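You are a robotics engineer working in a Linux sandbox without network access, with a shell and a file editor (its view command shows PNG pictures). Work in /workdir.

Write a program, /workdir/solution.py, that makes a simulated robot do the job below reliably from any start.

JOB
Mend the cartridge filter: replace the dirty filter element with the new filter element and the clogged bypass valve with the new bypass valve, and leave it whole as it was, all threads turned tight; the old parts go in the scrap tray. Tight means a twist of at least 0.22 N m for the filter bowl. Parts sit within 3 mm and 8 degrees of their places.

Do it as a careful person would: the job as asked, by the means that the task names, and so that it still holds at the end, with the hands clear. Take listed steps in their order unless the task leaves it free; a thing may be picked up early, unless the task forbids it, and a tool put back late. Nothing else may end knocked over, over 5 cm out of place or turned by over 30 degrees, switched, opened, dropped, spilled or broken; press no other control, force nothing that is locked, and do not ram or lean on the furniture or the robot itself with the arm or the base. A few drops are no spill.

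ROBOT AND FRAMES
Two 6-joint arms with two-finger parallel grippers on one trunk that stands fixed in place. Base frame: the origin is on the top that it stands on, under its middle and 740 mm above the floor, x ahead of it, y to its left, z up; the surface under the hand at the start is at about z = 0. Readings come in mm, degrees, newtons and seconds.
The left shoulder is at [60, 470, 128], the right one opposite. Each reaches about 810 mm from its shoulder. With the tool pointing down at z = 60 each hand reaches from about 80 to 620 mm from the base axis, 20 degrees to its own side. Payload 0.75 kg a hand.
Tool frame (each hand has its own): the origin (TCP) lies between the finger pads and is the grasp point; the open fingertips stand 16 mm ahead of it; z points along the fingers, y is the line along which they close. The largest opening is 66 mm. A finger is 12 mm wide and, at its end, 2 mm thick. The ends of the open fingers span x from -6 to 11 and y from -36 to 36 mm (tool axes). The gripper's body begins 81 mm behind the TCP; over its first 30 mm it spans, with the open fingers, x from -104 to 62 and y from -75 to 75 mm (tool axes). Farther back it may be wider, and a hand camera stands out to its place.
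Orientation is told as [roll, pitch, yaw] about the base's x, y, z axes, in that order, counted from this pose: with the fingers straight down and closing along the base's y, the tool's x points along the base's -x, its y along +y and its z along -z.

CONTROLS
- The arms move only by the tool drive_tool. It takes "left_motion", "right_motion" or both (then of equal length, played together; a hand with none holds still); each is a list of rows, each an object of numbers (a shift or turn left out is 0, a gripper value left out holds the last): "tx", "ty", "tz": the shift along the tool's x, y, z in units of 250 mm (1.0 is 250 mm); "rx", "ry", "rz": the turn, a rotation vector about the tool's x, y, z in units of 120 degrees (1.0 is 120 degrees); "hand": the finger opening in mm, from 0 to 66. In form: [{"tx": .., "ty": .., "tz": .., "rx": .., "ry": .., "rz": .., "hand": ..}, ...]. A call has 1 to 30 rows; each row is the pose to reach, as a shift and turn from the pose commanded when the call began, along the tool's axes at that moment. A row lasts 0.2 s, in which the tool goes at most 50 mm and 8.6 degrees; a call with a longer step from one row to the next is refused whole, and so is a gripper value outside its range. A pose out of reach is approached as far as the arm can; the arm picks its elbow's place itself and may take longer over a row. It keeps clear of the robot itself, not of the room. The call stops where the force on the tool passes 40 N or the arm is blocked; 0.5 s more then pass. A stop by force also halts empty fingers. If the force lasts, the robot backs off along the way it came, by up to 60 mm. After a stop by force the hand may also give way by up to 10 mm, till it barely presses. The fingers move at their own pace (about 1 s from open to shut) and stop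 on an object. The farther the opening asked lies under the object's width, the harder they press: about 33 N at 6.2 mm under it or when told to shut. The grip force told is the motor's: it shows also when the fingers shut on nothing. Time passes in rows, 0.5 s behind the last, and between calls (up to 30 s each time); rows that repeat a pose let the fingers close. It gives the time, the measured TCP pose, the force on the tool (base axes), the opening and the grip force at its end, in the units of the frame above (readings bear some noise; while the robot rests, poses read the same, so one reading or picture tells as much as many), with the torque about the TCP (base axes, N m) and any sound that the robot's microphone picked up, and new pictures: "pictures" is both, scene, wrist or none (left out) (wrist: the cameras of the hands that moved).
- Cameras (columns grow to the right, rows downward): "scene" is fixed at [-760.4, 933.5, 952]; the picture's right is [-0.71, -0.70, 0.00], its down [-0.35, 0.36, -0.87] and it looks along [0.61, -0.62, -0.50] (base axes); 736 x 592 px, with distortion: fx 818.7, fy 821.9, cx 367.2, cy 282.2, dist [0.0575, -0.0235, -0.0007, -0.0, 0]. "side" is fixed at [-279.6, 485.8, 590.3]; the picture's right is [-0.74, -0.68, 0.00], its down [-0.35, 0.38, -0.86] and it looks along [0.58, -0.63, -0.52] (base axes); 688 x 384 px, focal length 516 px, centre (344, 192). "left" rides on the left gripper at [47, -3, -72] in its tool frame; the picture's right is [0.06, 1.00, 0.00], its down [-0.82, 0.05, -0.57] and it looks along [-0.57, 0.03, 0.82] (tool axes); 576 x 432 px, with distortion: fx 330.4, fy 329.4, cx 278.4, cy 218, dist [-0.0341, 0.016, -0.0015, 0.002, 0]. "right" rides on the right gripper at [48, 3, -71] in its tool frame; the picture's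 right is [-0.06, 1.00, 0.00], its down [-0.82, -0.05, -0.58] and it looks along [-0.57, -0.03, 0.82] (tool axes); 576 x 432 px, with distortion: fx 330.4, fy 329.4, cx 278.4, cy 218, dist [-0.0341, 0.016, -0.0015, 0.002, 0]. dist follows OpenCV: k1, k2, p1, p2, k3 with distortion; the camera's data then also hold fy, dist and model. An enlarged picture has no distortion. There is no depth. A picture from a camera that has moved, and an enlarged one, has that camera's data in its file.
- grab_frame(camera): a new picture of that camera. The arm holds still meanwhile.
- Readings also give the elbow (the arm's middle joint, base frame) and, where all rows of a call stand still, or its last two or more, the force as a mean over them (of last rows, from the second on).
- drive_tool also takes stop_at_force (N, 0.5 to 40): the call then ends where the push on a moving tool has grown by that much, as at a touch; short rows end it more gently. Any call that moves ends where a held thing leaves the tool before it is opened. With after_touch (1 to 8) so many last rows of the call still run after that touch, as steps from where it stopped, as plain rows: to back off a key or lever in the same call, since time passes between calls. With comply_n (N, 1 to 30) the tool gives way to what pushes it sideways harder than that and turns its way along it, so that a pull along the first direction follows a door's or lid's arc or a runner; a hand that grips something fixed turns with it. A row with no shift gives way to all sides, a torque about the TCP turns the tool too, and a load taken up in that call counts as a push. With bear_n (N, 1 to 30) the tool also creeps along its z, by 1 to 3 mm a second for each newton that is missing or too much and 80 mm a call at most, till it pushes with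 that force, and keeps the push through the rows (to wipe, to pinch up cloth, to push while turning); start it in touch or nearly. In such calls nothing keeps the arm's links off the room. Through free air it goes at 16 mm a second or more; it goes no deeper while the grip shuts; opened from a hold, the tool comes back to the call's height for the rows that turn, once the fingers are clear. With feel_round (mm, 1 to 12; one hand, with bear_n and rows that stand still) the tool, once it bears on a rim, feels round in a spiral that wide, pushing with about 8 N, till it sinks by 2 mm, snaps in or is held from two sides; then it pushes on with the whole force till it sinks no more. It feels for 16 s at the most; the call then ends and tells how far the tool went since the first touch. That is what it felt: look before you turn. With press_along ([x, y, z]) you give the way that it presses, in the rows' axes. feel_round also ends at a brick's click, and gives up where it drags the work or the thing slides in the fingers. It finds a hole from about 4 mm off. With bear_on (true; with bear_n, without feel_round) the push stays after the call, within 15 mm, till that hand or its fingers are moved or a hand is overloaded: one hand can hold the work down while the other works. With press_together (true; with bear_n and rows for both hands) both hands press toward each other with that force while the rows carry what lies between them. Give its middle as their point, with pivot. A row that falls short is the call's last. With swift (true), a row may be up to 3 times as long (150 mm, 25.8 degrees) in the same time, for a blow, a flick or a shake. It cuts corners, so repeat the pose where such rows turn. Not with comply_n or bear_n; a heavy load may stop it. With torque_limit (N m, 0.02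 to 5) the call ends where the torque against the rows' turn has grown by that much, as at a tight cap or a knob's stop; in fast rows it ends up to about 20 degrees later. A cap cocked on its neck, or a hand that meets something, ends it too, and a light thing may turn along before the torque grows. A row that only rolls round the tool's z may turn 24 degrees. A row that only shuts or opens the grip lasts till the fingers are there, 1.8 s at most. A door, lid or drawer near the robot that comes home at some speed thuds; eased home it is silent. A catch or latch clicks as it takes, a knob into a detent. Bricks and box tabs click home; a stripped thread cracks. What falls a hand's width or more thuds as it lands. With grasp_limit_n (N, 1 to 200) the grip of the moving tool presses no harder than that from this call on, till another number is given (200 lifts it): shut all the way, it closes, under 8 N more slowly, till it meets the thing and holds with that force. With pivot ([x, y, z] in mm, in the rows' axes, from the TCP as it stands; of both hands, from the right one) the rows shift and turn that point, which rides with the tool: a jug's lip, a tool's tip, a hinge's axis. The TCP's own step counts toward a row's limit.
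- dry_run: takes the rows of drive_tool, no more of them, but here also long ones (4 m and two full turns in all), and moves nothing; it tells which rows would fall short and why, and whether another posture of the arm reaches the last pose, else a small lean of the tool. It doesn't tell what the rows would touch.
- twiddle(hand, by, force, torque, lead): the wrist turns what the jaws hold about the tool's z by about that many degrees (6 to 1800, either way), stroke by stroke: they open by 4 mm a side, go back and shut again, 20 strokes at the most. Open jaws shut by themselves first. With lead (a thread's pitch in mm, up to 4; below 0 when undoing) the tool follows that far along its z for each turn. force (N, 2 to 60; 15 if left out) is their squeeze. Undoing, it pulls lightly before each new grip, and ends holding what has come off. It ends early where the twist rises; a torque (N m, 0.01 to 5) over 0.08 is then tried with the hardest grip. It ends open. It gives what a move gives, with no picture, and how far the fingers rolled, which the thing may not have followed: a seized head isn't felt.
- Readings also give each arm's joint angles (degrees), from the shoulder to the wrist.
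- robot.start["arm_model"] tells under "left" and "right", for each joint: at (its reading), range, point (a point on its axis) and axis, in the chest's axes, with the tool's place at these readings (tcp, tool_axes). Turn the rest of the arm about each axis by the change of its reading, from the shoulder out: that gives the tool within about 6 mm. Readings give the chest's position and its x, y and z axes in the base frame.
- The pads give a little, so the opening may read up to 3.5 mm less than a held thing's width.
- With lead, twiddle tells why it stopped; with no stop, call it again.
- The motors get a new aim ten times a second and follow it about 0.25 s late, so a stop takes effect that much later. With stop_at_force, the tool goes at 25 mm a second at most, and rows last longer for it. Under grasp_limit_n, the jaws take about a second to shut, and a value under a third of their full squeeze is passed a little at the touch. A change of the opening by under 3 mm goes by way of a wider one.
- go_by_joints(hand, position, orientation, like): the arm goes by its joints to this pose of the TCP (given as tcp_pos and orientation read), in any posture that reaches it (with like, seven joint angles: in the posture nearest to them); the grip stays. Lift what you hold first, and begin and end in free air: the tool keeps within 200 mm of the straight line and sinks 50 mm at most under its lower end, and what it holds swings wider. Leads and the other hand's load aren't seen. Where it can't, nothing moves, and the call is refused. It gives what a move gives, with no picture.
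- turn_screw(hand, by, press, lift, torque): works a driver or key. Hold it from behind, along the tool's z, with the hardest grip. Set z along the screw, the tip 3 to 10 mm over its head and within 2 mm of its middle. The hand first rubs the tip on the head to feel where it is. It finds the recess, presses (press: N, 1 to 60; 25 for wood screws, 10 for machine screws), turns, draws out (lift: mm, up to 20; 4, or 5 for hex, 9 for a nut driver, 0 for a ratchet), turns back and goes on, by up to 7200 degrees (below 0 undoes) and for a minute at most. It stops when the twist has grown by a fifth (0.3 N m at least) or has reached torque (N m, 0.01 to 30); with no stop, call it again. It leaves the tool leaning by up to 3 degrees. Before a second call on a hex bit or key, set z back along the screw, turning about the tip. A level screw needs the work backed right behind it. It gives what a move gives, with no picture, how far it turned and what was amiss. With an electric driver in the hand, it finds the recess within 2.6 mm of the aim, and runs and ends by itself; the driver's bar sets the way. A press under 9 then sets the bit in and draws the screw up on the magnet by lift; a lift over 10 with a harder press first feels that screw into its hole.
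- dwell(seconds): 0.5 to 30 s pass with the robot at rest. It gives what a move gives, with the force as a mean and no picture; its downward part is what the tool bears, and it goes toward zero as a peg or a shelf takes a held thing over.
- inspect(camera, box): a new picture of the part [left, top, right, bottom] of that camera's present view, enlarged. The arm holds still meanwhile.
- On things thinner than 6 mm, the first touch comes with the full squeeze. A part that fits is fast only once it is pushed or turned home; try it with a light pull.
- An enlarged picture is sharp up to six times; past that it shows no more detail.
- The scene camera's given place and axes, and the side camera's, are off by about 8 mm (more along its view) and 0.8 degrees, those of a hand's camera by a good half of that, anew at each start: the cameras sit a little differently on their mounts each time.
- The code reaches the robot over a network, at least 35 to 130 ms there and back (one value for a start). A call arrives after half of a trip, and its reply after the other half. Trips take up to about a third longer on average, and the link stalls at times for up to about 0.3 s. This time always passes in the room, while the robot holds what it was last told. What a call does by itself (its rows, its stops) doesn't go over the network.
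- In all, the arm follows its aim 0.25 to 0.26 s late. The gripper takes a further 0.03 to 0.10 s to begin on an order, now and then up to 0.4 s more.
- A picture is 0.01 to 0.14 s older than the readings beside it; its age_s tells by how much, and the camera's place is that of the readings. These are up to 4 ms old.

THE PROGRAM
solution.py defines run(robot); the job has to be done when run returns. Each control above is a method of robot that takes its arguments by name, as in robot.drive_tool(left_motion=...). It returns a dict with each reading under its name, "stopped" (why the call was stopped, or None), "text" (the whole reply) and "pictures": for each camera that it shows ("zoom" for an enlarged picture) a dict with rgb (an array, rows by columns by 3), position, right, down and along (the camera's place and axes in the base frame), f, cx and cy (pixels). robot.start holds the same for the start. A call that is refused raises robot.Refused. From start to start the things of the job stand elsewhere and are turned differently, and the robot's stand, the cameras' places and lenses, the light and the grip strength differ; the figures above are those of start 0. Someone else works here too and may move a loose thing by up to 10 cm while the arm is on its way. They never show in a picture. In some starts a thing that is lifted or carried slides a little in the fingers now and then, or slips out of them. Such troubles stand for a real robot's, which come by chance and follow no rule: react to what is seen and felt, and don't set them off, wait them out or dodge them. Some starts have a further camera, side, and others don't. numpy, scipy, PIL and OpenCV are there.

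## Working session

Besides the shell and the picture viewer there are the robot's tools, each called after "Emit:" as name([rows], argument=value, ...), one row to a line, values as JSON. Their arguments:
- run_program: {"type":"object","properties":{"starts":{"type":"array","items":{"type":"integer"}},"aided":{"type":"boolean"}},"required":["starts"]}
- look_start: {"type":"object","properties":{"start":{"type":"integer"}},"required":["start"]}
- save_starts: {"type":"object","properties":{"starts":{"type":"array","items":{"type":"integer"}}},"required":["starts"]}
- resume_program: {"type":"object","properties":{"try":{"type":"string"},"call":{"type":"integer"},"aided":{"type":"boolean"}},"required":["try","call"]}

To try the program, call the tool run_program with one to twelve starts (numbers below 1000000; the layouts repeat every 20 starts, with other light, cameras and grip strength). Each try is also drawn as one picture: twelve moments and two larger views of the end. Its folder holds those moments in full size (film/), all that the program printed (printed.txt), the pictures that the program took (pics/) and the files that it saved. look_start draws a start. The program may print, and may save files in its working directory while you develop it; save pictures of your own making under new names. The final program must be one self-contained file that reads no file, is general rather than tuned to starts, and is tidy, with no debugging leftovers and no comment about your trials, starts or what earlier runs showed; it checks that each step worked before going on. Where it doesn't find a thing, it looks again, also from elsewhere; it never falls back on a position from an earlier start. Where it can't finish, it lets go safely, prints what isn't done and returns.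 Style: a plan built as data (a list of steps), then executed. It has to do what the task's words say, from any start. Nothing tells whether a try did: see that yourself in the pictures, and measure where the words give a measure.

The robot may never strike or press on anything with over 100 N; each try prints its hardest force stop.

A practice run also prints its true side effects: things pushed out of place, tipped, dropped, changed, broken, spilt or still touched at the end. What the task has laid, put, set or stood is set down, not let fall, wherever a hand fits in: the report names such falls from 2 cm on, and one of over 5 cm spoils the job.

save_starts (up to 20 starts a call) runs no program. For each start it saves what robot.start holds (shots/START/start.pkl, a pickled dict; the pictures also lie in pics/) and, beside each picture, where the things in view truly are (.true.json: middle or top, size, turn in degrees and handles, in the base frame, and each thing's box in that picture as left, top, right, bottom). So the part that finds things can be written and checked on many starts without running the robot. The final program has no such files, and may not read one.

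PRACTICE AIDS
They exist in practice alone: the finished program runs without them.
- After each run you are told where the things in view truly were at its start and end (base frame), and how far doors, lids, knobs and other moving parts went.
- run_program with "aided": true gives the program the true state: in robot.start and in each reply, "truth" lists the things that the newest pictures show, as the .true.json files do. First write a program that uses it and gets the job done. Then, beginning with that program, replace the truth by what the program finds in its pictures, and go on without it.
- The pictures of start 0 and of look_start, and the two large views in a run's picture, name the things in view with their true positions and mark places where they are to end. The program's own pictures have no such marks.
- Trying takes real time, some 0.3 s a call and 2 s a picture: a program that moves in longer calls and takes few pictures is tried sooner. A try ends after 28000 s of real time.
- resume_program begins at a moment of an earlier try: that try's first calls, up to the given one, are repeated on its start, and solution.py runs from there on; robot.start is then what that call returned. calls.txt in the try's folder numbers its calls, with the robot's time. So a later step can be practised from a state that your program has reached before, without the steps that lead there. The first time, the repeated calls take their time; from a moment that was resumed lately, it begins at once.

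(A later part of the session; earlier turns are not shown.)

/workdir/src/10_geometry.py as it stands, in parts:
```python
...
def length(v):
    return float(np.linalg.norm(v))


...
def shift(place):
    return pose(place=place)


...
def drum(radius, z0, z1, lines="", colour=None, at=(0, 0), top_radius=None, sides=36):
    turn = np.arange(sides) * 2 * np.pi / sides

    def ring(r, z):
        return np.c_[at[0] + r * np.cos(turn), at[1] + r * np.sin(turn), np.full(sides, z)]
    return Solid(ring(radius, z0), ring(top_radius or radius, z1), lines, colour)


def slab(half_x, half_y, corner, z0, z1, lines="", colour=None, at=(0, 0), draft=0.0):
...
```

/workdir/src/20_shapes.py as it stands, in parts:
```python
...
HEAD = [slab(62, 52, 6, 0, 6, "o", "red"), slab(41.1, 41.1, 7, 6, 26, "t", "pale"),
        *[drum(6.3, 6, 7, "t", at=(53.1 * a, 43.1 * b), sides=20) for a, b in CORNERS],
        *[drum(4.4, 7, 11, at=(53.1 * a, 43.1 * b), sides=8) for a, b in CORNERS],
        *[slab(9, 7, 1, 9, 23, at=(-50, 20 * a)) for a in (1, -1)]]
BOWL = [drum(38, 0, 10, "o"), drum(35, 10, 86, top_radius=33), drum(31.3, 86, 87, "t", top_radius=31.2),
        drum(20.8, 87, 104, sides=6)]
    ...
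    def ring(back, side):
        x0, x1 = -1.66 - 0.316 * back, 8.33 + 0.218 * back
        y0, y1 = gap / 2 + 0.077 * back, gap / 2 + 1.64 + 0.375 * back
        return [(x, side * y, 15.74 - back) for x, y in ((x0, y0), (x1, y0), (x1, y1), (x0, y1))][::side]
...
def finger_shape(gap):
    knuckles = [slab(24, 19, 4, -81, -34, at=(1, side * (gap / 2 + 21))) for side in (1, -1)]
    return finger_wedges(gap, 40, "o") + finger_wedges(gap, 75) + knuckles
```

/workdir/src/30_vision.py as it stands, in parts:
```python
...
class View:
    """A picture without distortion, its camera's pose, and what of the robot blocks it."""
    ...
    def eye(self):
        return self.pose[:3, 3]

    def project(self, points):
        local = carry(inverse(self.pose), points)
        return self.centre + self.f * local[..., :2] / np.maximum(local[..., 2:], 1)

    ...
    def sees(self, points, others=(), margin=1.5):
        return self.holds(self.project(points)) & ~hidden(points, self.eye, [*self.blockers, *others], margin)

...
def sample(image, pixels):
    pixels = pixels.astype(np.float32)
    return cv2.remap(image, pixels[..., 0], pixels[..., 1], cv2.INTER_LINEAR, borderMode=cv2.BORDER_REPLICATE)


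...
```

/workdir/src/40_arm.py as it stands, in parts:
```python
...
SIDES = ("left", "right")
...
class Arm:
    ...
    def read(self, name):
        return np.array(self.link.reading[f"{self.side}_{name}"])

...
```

Emit:
run_program(starts=[4,5,11,13,15,1,12], aided=true)

```text
start 4: the program ran to its end; ended at 108 s after 58 calls; force stops 0; side effects: none; picture: runs/013_start4/film.png
truly, at the start (base frame, mm): new filter element middle [390.0, -39.0, 26.0], turned 110.0 degrees; new bypass valve middle [356.0, -138.0, 15.0], turned -166.0 degrees; filter bowl middle [265.0, 38.0, 78.0], turned -90.0 degrees; scrap tray top [275.0, 183.0, 4.0], turned -90.0 degrees; scrap tray middle [275.0, 183.0, 15.0], turned -90.0 degrees; long-shafted drive gear middle [272.0, -271.0, 39.0], turned -90.0 degrees; tall wing nut middle [204.0, 316.0, 62.0], turned -90.0 degrees; pushrod middle [276.0, 311.0, 39.0], turned -90.0 degrees; cartridge filter leaflet middle [537.0, 4.0, 133.0], turned -99.0 degrees; bronze bush middle [208.0, -271.0, 15.0], turned -90.0 degrees; gear housing middle [390.0, -302.0, 9.0], turned -90.0 degrees; pushrod middle [276.0, 351.0, 39.0], turned -90.0 degrees; black idler gear middle [272.0, -343.0, 31.0], turned -90.0 degrees; pushrod middle [276.0, 391.0, 39.0], turned -90.0 degrees; bronze bush middle [208.0, -343.0, 15.0], turned -90.0 degrees; oil filler cap middle [204.0, 371.0, 30.0], turned -90.0 degrees
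truly, at the end (base frame, mm): new filter element middle [390.0, -39.0, 26.0], turned 110.0 degrees; new bypass valve middle [356.0, -138.0, 15.0], turned -166.0 degrees; filter bowl middle [265.0, 38.0, 78.0], turned -90.0 degrees; scrap tray top [275.0, 183.0, 4.0], turned -90.0 degrees; tall wing nut middle [204.0, 426.0, 62.0], turned -90.0 degrees; tall wing nut middle [204.0, 316.0, 62.0], turned -90.0 degrees; pushrod middle [276.0, 431.0, 39.0], turned -90.0 degrees; pushrod middle [276.0, 391.0, 39.0], turned -90.0 degrees; pushrod middle [276.0, 351.0, 39.0], turned -90.0 degrees; oil filler cap middle [204.0, 371.0, 30.0], turned -90.0 degrees; black idler gear middle [272.0, -343.0, 31.0], turned -90.0 degrees; pushrod middle [276.0, 311.0, 39.0], turned -90.0 degrees; bronze bush middle [208.0, -343.0, 15.0], turned -90.0 degrees; long-shafted drive gear middle [272.0, -271.0, 39.0], turned -90.0 degrees; clear rocker cover middle [400.0, 418.0, 43.0], turned -90.0 degrees; bronze bush middle [208.0, -271.0, 15.0], turned -90.0 degrees

start 5: the program ran to its end; ended at 118 s after 62 calls; force stops 0; side effects: none; picture: runs/013_start5/film.png
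truly, at the start (base frame, mm): new filter element middle [388.0, -285.0, 26.0], turned 22.0 degrees; new bypass valve middle [208.0, -75.0, 15.0], turned -32.0 degrees; filter bowl middle [315.0, -62.0, 78.0], turned -90.0 degrees; scrap tray top [325.0, 83.0, 4.0], turned -90.0 degrees; tall wing nut middle [254.0, 216.0, 62.0], turned -90.0 degrees; long-shafted drive gear middle [322.0, -371.0, 39.0], turned -90.0 degrees; scrap tray middle [325.0, 83.0, 15.0], turned -90.0 degrees; bronze bush middle [258.0, -371.0, 15.0], turned -90.0 degrees; pushrod middle [326.0, 211.0, 39.0], turned -90.0 degrees; black idler gear middle [322.0, -443.0, 31.0], turned -90.0 degrees; gear housing middle [440.0, -402.0, 9.0], turned -90.0 degrees; pushrod middle [326.0, 251.0, 39.0], turned -90.0 degrees; bronze bush middle [258.0, -443.0, 15.0], turned -90.0 degrees; oil filler cap middle [254.0, 271.0, 30.0], turned -90.0 degrees; pushrod middle [326.0, 291.0, 39.0], turned -90.0 degrees; tall wing nut middle [254.0, 326.0, 62.0], turned -90.0 degrees
truly, at the end (base frame, mm): new filter element middle [388.0, -285.0, 26.0], turned 22.0 degrees; new bypass valve middle [208.0, -75.0, 15.0], turned -32.0 degrees; filter bowl middle [315.0, -62.0, 78.0], turned -90.0 degrees; scrap tray top [325.0, 83.0, 4.0], turned -90.0 degrees; tall wing nut middle [254.0, 326.0, 62.0], turned -90.0 degrees; bronze bush middle [258.0, -443.0, 15.0], turned -90.0 degrees; black idler gear middle [322.0, -443.0, 31.0], turned -90.0 degrees; bronze bush middle [258.0, -371.0, 15.0], turned -90.0 degrees; long-shafted drive gear middle [322.0, -371.0, 39.0], turned -90.0 degrees; pushrod middle [326.0, 331.0, 39.0], turned -90.0 degrees; pushrod middle [326.0, 291.0, 39.0], turned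 -90.0 degrees; oil filler cap middle [254.0, 271.0, 30.0], turned -90.0 degrees; tall wing nut middle [254.0, 216.0, 62.0], turned -90.0 degrees; pushrod middle [326.0, 251.0, 39.0], turned -90.0 degrees; blue breather middle [403.0, 495.0, 16.0], turned -90.0 degrees; pushrod middle [326.0, 211.0, 39.0], turned -90.0 degrees

start 11: the program ran to its end; ended at 112 s after 60 calls; force stops 0; side effects: none; picture: runs/013_start11/film.png
truly, at the start (base frame, mm): new filter element middle [402.0, -122.0, 34.0], turned -98.0 degrees; new bypass valve middle [306.0, -125.0, 15.0], turned 138.0 degrees; filter bowl middle [315.0, -62.0, 78.0], turned -90.0 degrees; scrap tray top [325.0, 82.0, 4.0], turned -90.0 degrees; tall wing nut middle [254.0, 215.0, 62.0], turned -90.0 degrees; scrap tray middle [325.0, 82.0, 15.0], turned -90.0 degrees; pushrod middle [326.0, 210.0, 39.0], turned -90.0 degrees; pushrod middle [326.0, 250.0, 39.0], turned -90.0 degrees; long-shafted drive gear middle [322.0, -371.0, 39.0], turned -90.0 degrees; oil filler cap middle [254.0, 271.0, 30.0], turned -90.0 degrees; bronze bush middle [258.0, -371.0, 15.0], turned -90.0 degrees; pushrod middle [326.0, 290.0, 39.0], turned -90.0 degrees; tall wing nut middle [254.0, 325.0, 62.0], turned -90.0 degrees; pushrod middle [326.0, 330.0, 39.0], turned -90.0 degrees; black idler gear middle [322.0, -443.0, 31.0], turned -90.0 degrees; cartridge filter leaflet middle [604.0, -44.0, 133.0], turned -94.0 degrees
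truly, at the end (base frame, mm): new filter element middle [402.0, -122.0, 34.0], turned -98.0 degrees; new bypass valve middle [306.0, -125.0, 15.0], turned 138.0 degrees; filter bowl middle [315.0, -62.0, 78.0], turned -90.0 degrees; scrap tray top [325.0, 82.0, 4.0], turned -90.0 degrees; tall wing nut middle [254.0, 325.0, 62.0], turned -90.0 degrees; bronze bush middle [258.0, -443.0, 15.0], turned -90.0 degrees; black idler gear middle [322.0, -443.0, 31.0], turned -90.0 degrees; long-shafted drive gear middle [322.0, -371.0, 39.0], turned -90.0 degrees; bronze bush middle [258.0, -371.0, 15.0], turned -90.0 degrees; pushrod middle [326.0, 330.0, 39.0], turned -90.0 degrees; pushrod middle [326.0, 290.0, 39.0], turned -90.0 degrees; oil filler cap middle [254.0, 271.0, 30.0], turned -90.0 degrees; tall wing nut middle [254.0, 215.0, 62.0], turned -90.0 degrees; pushrod middle [326.0, 250.0, 39.0], turned -90.0 degrees; blue breather middle [403.0, 494.0, 16.0], turned -90.0 degrees; pushrod middle [326.0, 210.0, 39.0], turned -90.0 degrees

start 13: the program ran to its end; ended at 120 s after 62 calls; force stops 0; side effects: none; picture: runs/013_start13/film.png
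truly, at the start (base frame, mm): new filter element middle [240.0, -71.0, 47.0], turned -100.0 degrees; new bypass valve middle [202.0, -155.0, 15.0], turned -119.0 degrees; filter bowl middle [265.0, 38.0, 78.0], turned -90.0 degrees; scrap tray top [275.0, 183.0, 4.0], turned -90.0 degrees; scrap tray middle [275.0, 183.0, 15.0], turned -90.0 degrees; long-shafted drive gear middle [272.0, -271.0, 39.0], turned -90.0 degrees; tall wing nut middle [204.0, 316.0, 62.0], turned -90.0 degrees; pushrod middle [276.0, 311.0, 39.0], turned -90.0 degrees; bronze bush middle [208.0, -271.0, 15.0], turned -90.0 degrees; gear housing middle [390.0, -302.0, 9.0], turned -90.0 degrees; pushrod middle [276.0, 351.0, 39.0], turned -90.0 degrees; black idler gear middle [272.0, -343.0, 31.0], turned -90.0 degrees; cartridge filter leaflet middle [577.0, 6.0, 133.0], turned -89.0 degrees; bronze bush middle [208.0, -343.0, 15.0], turned -90.0 degrees; pushrod middle [276.0, 391.0, 39.0], turned -90.0 degrees; oil filler cap middle [204.0, 371.0, 30.0], turned -90.0 degrees
truly, at the end (base frame, mm): new filter element middle [240.0, -71.0, 47.0], turned -100.0 degrees; new bypass valve middle [202.0, -155.0, 15.0], turned -119.0 degrees; filter bowl middle [265.0, 38.0, 78.0], turned -90.0 degrees; scrap tray top [275.0, 183.0, 4.0], turned -90.0 degrees; tall wing nut middle [204.0, 426.0, 62.0], turned -90.0 degrees; tall wing nut middle [204.0, 316.0, 62.0], turned -90.0 degrees; pushrod middle [276.0, 431.0, 39.0], turned -90.0 degrees; pushrod middle [276.0, 391.0, 39.0], turned -90.0 degrees; pushrod middle [276.0, 351.0, 39.0], turned -90.0 degrees; oil filler cap middle [204.0, 371.0, 30.0], turned -90.0 degrees; black idler gear middle [272.0, -343.0, 31.0], turned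 -90.0 degrees; pushrod middle [276.0, 311.0, 39.0], turned -90.0 degrees; bronze bush middle [208.0, -343.0, 15.0], turned -90.0 degrees; long-shafted drive gear middle [272.0, -271.0, 39.0], turned -90.0 degrees; clear rocker cover middle [400.0, 418.0, 43.0], turned -90.0 degrees; bronze bush middle [208.0, -271.0, 15.0], turned -90.0 degrees

start 15: the program ran to its end; ended at 107 s after 58 calls; force stops 0; side effects: none; picture: runs/013_start15/film.png
truly, at the start (base frame, mm): new filter element middle [347.0, -197.0, 26.0], turned -179.0 degrees; new bypass valve middle [435.0, -12.0, 15.0], turned -121.0 degrees; filter bowl middle [315.0, 38.0, 78.0], turned -90.0 degrees; scrap tray top [325.0, 183.0, 4.0], turned -90.0 degrees; tall wing nut middle [254.0, 316.0, 62.0], turned -90.0 degrees; scrap tray middle [325.0, 183.0, 15.0], turned -90.0 degrees; pushrod middle [326.0, 311.0, 39.0], turned -90.0 degrees; pushrod middle [326.0, 351.0, 39.0], turned -90.0 degrees; long-shafted drive gear middle [322.0, -271.0, 39.0], turned -90.0 degrees; bronze bush middle [258.0, -271.0, 15.0], turned -90.0 degrees; oil filler cap middle [254.0, 371.0, 30.0], turned -90.0 degrees; pushrod middle [326.0, 391.0, 39.0], turned -90.0 degrees; tall wing nut middle [254.0, 426.0, 62.0], turned -90.0 degrees; black idler gear middle [322.0, -343.0, 31.0], turned -90.0 degrees; bronze bush middle [258.0, -343.0, 15.0], turned -90.0 degrees; pushrod middle [326.0, 431.0, 39.0], turned -90.0 degrees
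truly, at the end (base frame, mm): new filter element middle [347.0, -197.0, 26.0], turned -179.0 degrees; new bypass valve middle [435.0, -12.0, 15.0], turned -121.0 degrees; filter bowl middle [315.0, 38.0, 78.0], turned -90.0 degrees; scrap tray top [325.0, 183.0, 4.0], turned -90.0 degrees; tall wing nut middle [254.0, 316.0, 62.0], turned -90.0 degrees; oil filler cap middle [254.0, 371.0, 30.0], turned -90.0 degrees; pushrod middle [326.0, 431.0, 39.0], turned -90.0 degrees; pushrod middle [326.0, 391.0, 39.0], turned -90.0 degrees; pushrod middle [326.0, 351.0, 39.0], turned -90.0 degrees; bronze bush middle [258.0, -343.0, 15.0], turned -90.0 degrees; black idler gear middle [322.0, -343.0, 31.0], turned -90.0 degrees; pushrod middle [326.0, 311.0, 39.0], turned -90.0 degrees; bronze bush middle [258.0, -271.0, 15.0], turned -90.0 degrees; long-shafted drive gear middle [322.0, -271.0, 39.0], turned -90.0 degrees; clear rocker cover middle [450.0, 418.0, 43.0], turned -90.0 degrees; pump cover middle [440.0, -447.0, 6.0], turned -90.0 degrees

start 1: the program ran to its end; ended at 104 s after 54 calls; force stops 0; side effects: none; picture: runs/013_start1/film.png
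truly, at the start (base frame, mm): new filter element middle [373.0, 94.0, 31.0], turned -133.0 degrees; new bypass valve middle [162.0, 92.0, 15.0], turned 138.0 degrees; filter bowl middle [265.0, 138.0, 78.0], turned -90.0 degrees; scrap tray top [275.0, 282.0, 4.0], turned -90.0 degrees; tall wing nut middle [204.0, 415.0, 62.0], turned -90.0 degrees; cover screw middle [270.0, -560.0, 24.0], turned -90.0 degrees; knurled relief cap middle [390.0, -457.0, 19.0], turned -90.0 degrees; pushrod middle [276.0, 410.0, 39.0], turned -90.0 degrees; cover screw middle [270.0, -598.0, 24.0], turned -90.0 degrees; pushrod middle [276.0, 450.0, 39.0], turned -90.0 degrees; dowel pin middle [210.0, -598.0, 25.0], turned -90.0 degrees; scrap tray middle [275.0, 282.0, 15.0], turned -90.0 degrees; cover screw middle [270.0, -636.0, 24.0], turned -90.0 degrees; green cross screwdriver middle [385.0, -613.0, 15.0], turned -90.0 degrees; pump cover middle [390.0, -348.0, 6.0], turned -90.0 degrees; pushrod middle [276.0, 490.0, 39.0], turned -90.0 degrees
truly, at the end (base frame, mm): new filter element middle [373.0, 94.0, 31.0], turned -133.0 degrees; new bypass valve middle [162.0, 92.0, 15.0], turned 138.0 degrees; filter bowl middle [265.0, 138.0, 78.0], turned -90.0 degrees; tall wing nut middle [204.0, 415.0, 62.0], turned -90.0 degrees; tall wing nut middle [204.0, 525.0, 62.0], turned -90.0 degrees; pushrod middle [276.0, 410.0, 39.0], turned -90.0 degrees; pushrod middle [276.0, 450.0, 39.0], turned -90.0 degrees; pushrod middle [276.0, 490.0, 39.0], turned -90.0 degrees; oil filler cap middle [204.0, 471.0, 30.0], turned -90.0 degrees; pushrod middle [276.0, 530.0, 39.0], turned -90.0 degrees; cover screw middle [270.0, -560.0, 24.0], turned -90.0 degrees; dowel pin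 middle [210.0, -560.0, 25.0], turned -90.0 degrees; knurled relief cap middle [390.0, -457.0, 19.0], turned -90.0 degrees; black idler gear middle [272.0, -243.0, 31.0], turned -90.0 degrees; cover screw middle [270.0, -598.0, 24.0], turned -90.0 degrees; scrap tray middle [275.0, 282.0, 15.0], turned -90.0 degrees

start 12: the program ran to its end; ended at 112 s after 60 calls; force stops 0; side effects: none; picture: runs/013_start12/film.png
truly, at the start (base frame, mm): new filter element middle [204.0, -133.0, 31.0], turned -1.0 degrees; new bypass valve middle [450.0, -122.0, 15.0], turned 64.0 degrees; filter bowl middle [315.0, 38.0, 78.0], turned -90.0 degrees; scrap tray top [325.0, 183.0, 4.0], turned -90.0 degrees; scrap tray middle [325.0, 183.0, 15.0], turned -90.0 degrees; tall wing nut middle [254.0, 316.0, 62.0], turned -90.0 degrees; pushrod middle [326.0, 311.0, 39.0], turned -90.0 degrees; long-shafted drive gear middle [322.0, -271.0, 39.0], turned -90.0 degrees; pushrod middle [326.0, 351.0, 39.0], turned -90.0 degrees; bronze bush middle [258.0, -271.0, 15.0], turned -90.0 degrees; oil filler cap middle [254.0, 371.0, 30.0], turned -90.0 degrees; pushrod middle [326.0, 391.0, 39.0], turned -90.0 degrees; cartridge filter leaflet middle [596.0, 22.0, 133.0], turned -91.0 degrees; black idler gear middle [322.0, -343.0, 31.0], turned -90.0 degrees; bronze bush middle [258.0, -343.0, 15.0], turned -90.0 degrees; tall wing nut middle [254.0, 426.0, 62.0], turned -90.0 degrees
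truly, at the end (base frame, mm): new filter element middle [204.0, -133.0, 31.0], turned -1.0 degrees; new bypass valve middle [450.0, -122.0, 15.0], turned 64.0 degrees; filter bowl middle [315.0, 38.0, 78.0], turned -90.0 degrees; scrap tray top [325.0, 183.0, 4.0], turned -90.0 degrees; tall wing nut middle [254.0, 426.0, 62.0], turned -90.0 degrees; tall wing nut middle [254.0, 316.0, 62.0], turned -90.0 degrees; oil filler cap middle [254.0, 371.0, 30.0], turned -90.0 degrees; pushrod middle [326.0, 431.0, 39.0], turned -90.0 degrees; pushrod middle [326.0, 391.0, 39.0], turned -90.0 degrees; pushrod middle [326.0, 351.0, 39.0], turned -90.0 degrees; bronze bush middle [258.0, -343.0, 15.0], turned -90.0 degrees; black idler gear middle [322.0, -343.0, 31.0], turned -90.0 degrees; pushrod middle [326.0, 311.0, 39.0], turned -90.0 degrees; long-shafted drive gear middle [322.0, -271.0, 39.0], turned -90.0 degrees; bronze bush middle [258.0, -271.0, 15.0], turned -90.0 degrees; clear rocker cover middle [450.0, 418.0, 43.0], turned -90.0 degrees
```

```bash
cd /workdir && for d in runs/013*; do echo $d $(cut -d' ' -f2- $d/dbg.txt | awk '{printf "%s ", ($1=="survey"||$1=="calib")? $4 : ($1=="new"? $6: $1)}'); done
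```

```text
runs/013_start1 True True 0.9 0.92 0.89 0.92 0.92 0.95 0.95 0.94 0.87 0.89 0.91 0.95 0.94 0.94 unreach 0.88 unreach 0.94 unreach
runs/013_start11 True True 0.92 0.88 0.91 0.93 0.87 0.91 0.92 0.89 0.91 0.93 0.92 0.93 0.92 0.88 0.95 0.92 0.93 0.9 0.92 0.91 0.9 0.87 0.9
runs/013_start12 True True 0.98 0.96 0.96 0.95 0.97 0.96 0.96 0.96 0.95 0.95 0.94 0.94 0.99 0.98 0.94 0.96 0.97 0.95 0.97 0.93
runs/013_start13 True True 0.97 0.96 0.96 0.95 0.96 0.95 0.96 0.95 0.96 0.92 0.92 0.9 0.89 0.83 0.89 0.94 0.93 0.92 0.73 0.53 0.93 0.89 0.79
runs/013_start15 True True 0.96 0.94 0.96 0.95 0.94 0.95 0.95 0.95 0.95 0.83 0.88 0.75 0.95 0.91 0.79 0.92 0.93 0.9 0.89 0.72
runs/013_start4 True True 0.97 0.91 0.95 0.95 0.96 0.92 0.95 0.93 0.96 0.93 0.94 0.9 0.96 0.98 0.92 0.94 0.96 0.92 0.9 0.93
runs/013_start5 True True 0.97 0.93 0.96 0.96 0.94 0.94 0.94 0.95 0.94 0.94 0.93 0.95 0.94 0.92 0.95 0.95 0.94 0.95 0.95 0.91 0.92
```

```bash
cd /workdir && cat > exp/off.py <<'EOF'
import glob,pickle,sys,time
for f in sorted(glob.glob('src/*.py')): exec(open(f).read())
np.set_printoptions(precision=2,suppress=True,linewidth=200)
def load(s):
    D=pickle.load(open(f'runs/013_start{s}/views.pkl','rb'));V=[]
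    for d in D['views']:
        v=View.__new__(View);v.__dict__.update(d);v.blockers=[(finger_shape(d['gap']),d['blockers'])];V.append(v)
    return D['B'],{k:np.array(t['centre'])-D['B'] for k,t in D['T'].items() if 'centre' in t},V
def crop(v,P,half,size=170,img=None):
    c=v.project(P);h=v.f*half/length(P-v.eye);k=size/2/h
    return cv2.warpAffine(v.rgb if img is None else img,np.array([[k,0,size/2-k*c[0]],[0,k,size/2-k*c[1]]]),(size,size),flags=cv2.INTER_CUBIC)
def sheet(T,n,name='v/m.png'):
    T=list(T)+[T[0]*0]*(-len(T)%n);cv2.imwrite(name,np.vstack([np.hstack(T[i:i+n]) for i in range(0,len(T),n)])[...,::-1])
S=(4,5,11,13,15,1,12)
EOF
python3 - <<'EOF'
exec(open('exp/off.py').read())
out=[]
for s in S[:6]:
    B,T,V=load(s)
    for n,h in(('new filter element',52),('new bypass valve',30)):
        t=[crop(v,T[n],h,150) for v in V if v.tag==n][:5];out+=t+[t[0]*0]*(5-len(t))
sheet(out,10)
EOF
```

```text
(no output)
```

View /workdir/v/m.png

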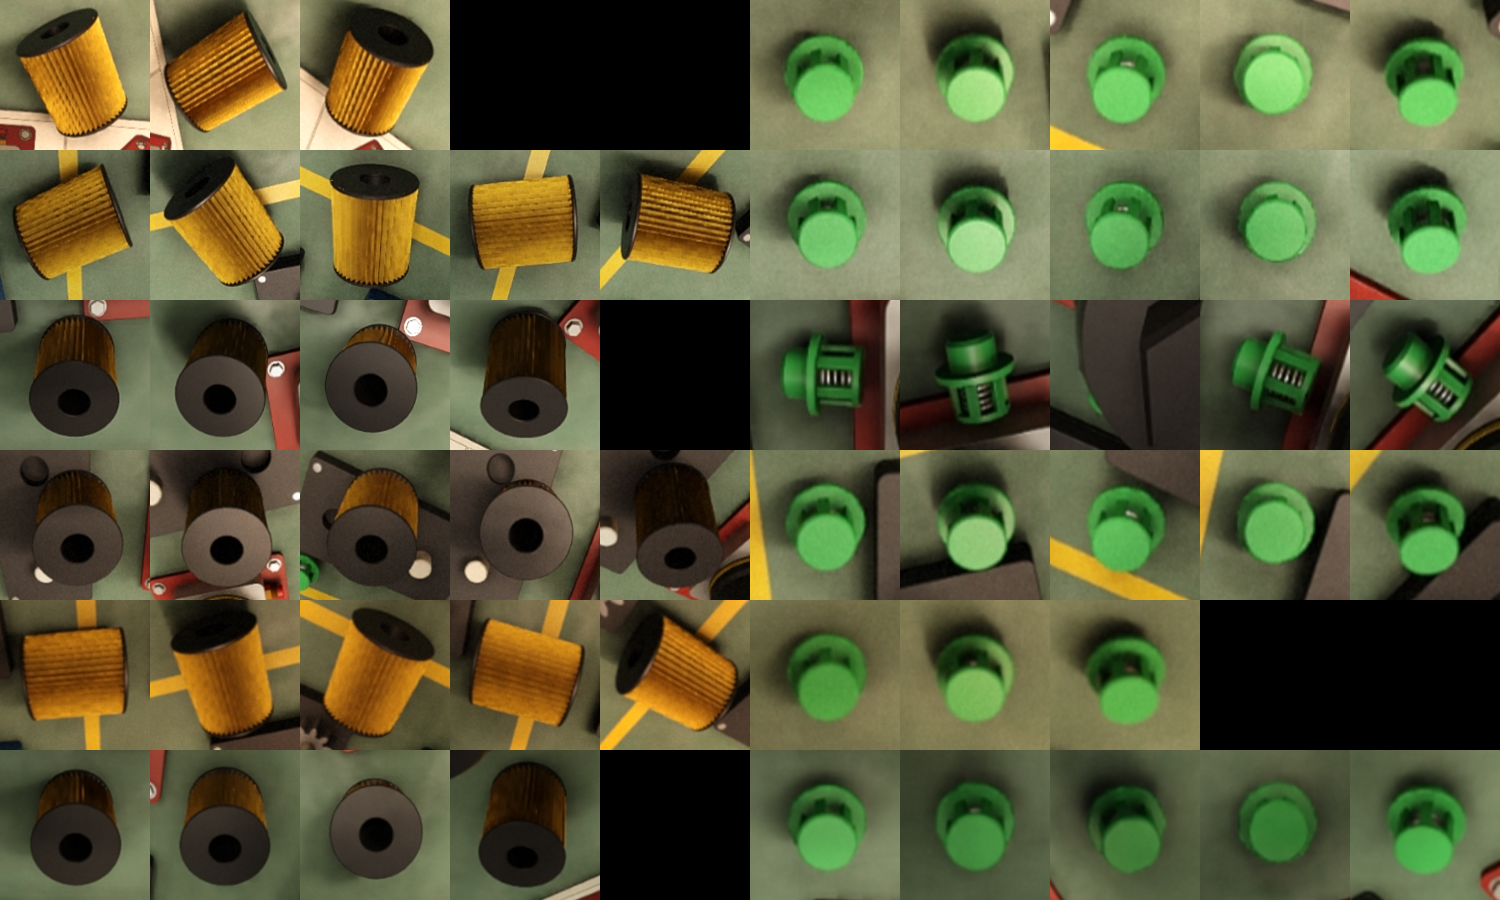

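```bash
cd /workdir && cat > exp/col.py <<'EOF'
exec(open('exp/off.py').read())
def feat(rgb):
    L=np.log(cv2.GaussianBlur(rgb.astype(np.float32),(0,0),1.0)+6)
    return np.dstack([L[...,0]-L[...,1],L[...,2]-L[...,1],L[...,1]])
rng=np.random.default_rng(0);R={}
for s in S:
    B,T,V=load(s);E,Vv=T['new filter element'],T['new bypass valve']
    FIL=[(HEAD,np.eye(4)),(BOWL,shift(Z*26))];P=[([drum(45,-35,35)],shift(E)),([drum(22,-16,16)],shift(Vv))]
    TR=[([slab(100,62,5,0,30)],shift([10,144.5,0]))];RK=[([slab(76,42,5,0,16),drum(10,16,30,at=(32,0))],shift([-10,-136,0]))]
    U=lambda a,b,n=600:rng.uniform(a,b,(n,3))
    an=rng.uniform(0,7,400);ring=lambda r,z:np.c_[r*np.cos(an),r*np.sin(an),z+0*an]
    C={'table':(U([100-B[0],-210,0],[425-B[0],210,0],3000),FIL+P+TR+RK,2),'red':(U([-45,-50,6.6],[45,50,6.6]),FIL+P,0.5),'block':(U([-38,-38,26.6],[38,38,26.6]),FIL+P,.5),
       'tray':(U([-80,95,30],[100,195,30]),FIL+P,2),'rack':(U([-40,-170,17],[10,-102,17]),FIL+P,2),'bowl':(ring(27,116),FIL,0),'tape':(U([-100,224,0],[100,229,0]),TR+FIL,2)}
    if 'cartridge filter leaflet' in T:
        u=U([-80,-100,0],[-20,100,0]);u[:,2]=(u[:,0]+96)*1.37-133;C['leaf']=(u+T['cartridge filter leaflet'],FIL+P,3)
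    if s!=11: C['valve']=(Vv+ring(7,15),FIL+P[:1],2)
    if s in(13,1,12): C['cap']=(E+ring(18,31),FIL,2);C['pleat']=(E+ring(27,rng.uniform(-15,15,400)),FIL+[([drum(26,-31,31)],shift(E))],0)
    if s in(4,5,15): C['lying']=(E+ring(6,10),FIL,2)
    for side in SIDES:
        W=[v for v in V if v.side==side];F=[feat(v.rgb) for v in W]
        X={k:np.vstack([sample(f,v.project(p[v.sees(p,o,m)&v.sees(p,(),3)])[None])[0] if (v.sees(p,o,m)&v.sees(p,(),3)).any() else np.zeros((0,3)) for v,f in zip(W,F)]) for k,(p,o,m) in C.items()}
        t=np.median(X['table'],0);print(s,side,t,end=' | ')
        for k in X: R.setdefault(k,[]).append(X[k]-t)
print()
for k in R:
    x=np.vstack(R[k]);print(f'{k:6}',*[np.percentile(x[:,i],[1,10,50,90,99]) for i in range(3)])
img=np.zeros((700,1400,3),np.uint8);cols=dict(table=(0,160,0),red=(255,0,0),block=(200,200,255),tray=(255,140,0),rack=(120,120,120),bowl=(150,0,150),tape=(255,255,0),leaf=(255,255,255),valve=(0,255,255),cap=(0,90,255),pleat=(150,80,0),lying=(255,200,120))
for k in R:
    x=np.vstack(R[k]);x=x[rng.integers(len(x),size=5000)]
    img[np.clip(100-x[:,1]*250,0,699).astype(int),np.clip(250+x[:,0]*250,0,699).astype(int)]=cols[k]
    img[np.clip(200-x[:,2]*180,0,699).astype(int),700+np.clip(250+x[:,0]*250,0,699).astype(int)]=cols[k]
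for t in np.arange(-2,2.1,.5):
    for o in(0,700): cv2.putText(img,f'|{t}',(int(o+250+t*250),695),0,.4,(255,255,255)) if -1<=t<1.8 else 0
    cv2.putText(img,f'_{t}',(0,int(100-t*250)),0,.4,(255,255,255));cv2.putText(img,f'_{t}',(700,int(200-t*180)),0,.4,(255,255,255))
sheet([img],1)
EOF
python3 exp/col.py
```

```text
4 left [-0.03 -0.27  5.12] | 4 right [ 0.01 -0.28  5.19] | 5 left [-0.04 -0.25  5.12] | 5 right [-0.05 -0.24  5.1 ] | 11 left [-0.07 -0.26  4.98] | 11 right [-0.07 -0.25  4.96] | 13 left [-0.2  -0.22  4.96] | 13 right [-0.04 -0.29  5.02] | 15 left [-0.02 -0.32  4.97] | 15 right [ 0.06 -0.37  4.9 ] | 1 left [-0.09 -0.31  4.81] | 1 right [-0.07 -0.3   4.84] | 12 left [-0.04 -0.29  4.95] | 12 right [-0.04 -0.28  5.01] | 
table  [-0.05 -0.03  0.    0.03  0.09] [-0.06 -0.03  0.    0.03  0.06] [-0.57 -0.24  0.    0.12  0.21]
red    [0.44 0.64 0.94 1.16 1.3 ] [-0.06 -0.01  0.04  0.08  0.11] [-1.87 -1.49 -0.98 -0.47 -0.13]
block  [0.   0.1  0.15 0.2  0.25] [-0.02  0.06  0.14  0.19  0.22] [-0.91 -0.37  0.13  0.39  0.54]
tray   [0.42 0.52 0.69 1.41 1.58] [-1.27 -0.9  -0.42 -0.17 -0.09] [-1.91 -1.46 -0.22  0.03  0.17]
rack   [0.16 0.17 0.2  0.21 0.23] [0.09 0.1  0.13 0.16 0.17] [-1.17 -0.93 -0.65 -0.37 -0.27]
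bowl   [0.13 0.18 0.21 0.25 0.49] [-0.06  0.07  0.11  0.15  0.17] [-1.62 -1.31 -0.94 -0.49 -0.06]
tape   [0.09 0.17 0.23 0.28 0.31] [-0.99 -0.87 -0.65 -0.43 -0.25] [0.07 0.21 0.32 0.45 0.55]
leaf   [-0.01  0.09  0.14  0.53  1.2 ] [-0.26 -0.01  0.12  0.15  0.17] [-1.42 -1.23  0.31  0.48  0.64]
valve  [-0.75 -0.7  -0.59 -0.25 -0.11] [-0.55 -0.49 -0.41 -0.19 -0.05] [0.01 0.15 0.27 0.39 0.49]
lying  [0.27 0.41 0.49 0.57 0.69] [-1.5  -1.31 -1.16 -0.91 -0.13] [-1.41 -0.85 -0.53 -0.33 -0.16]
cap    [0.18 0.2  0.22 0.23 0.25] [0.08 0.11 0.13 0.16 0.17] [-1.4  -1.11 -0.88 -0.31 -0.02]
pleat  [0.05 0.14 0.45 0.59 0.68] [-1.22 -1.03 -0.54 -0.02  0.11] [-2.3  -1.97 -1.1  -0.43 -0.13]
```

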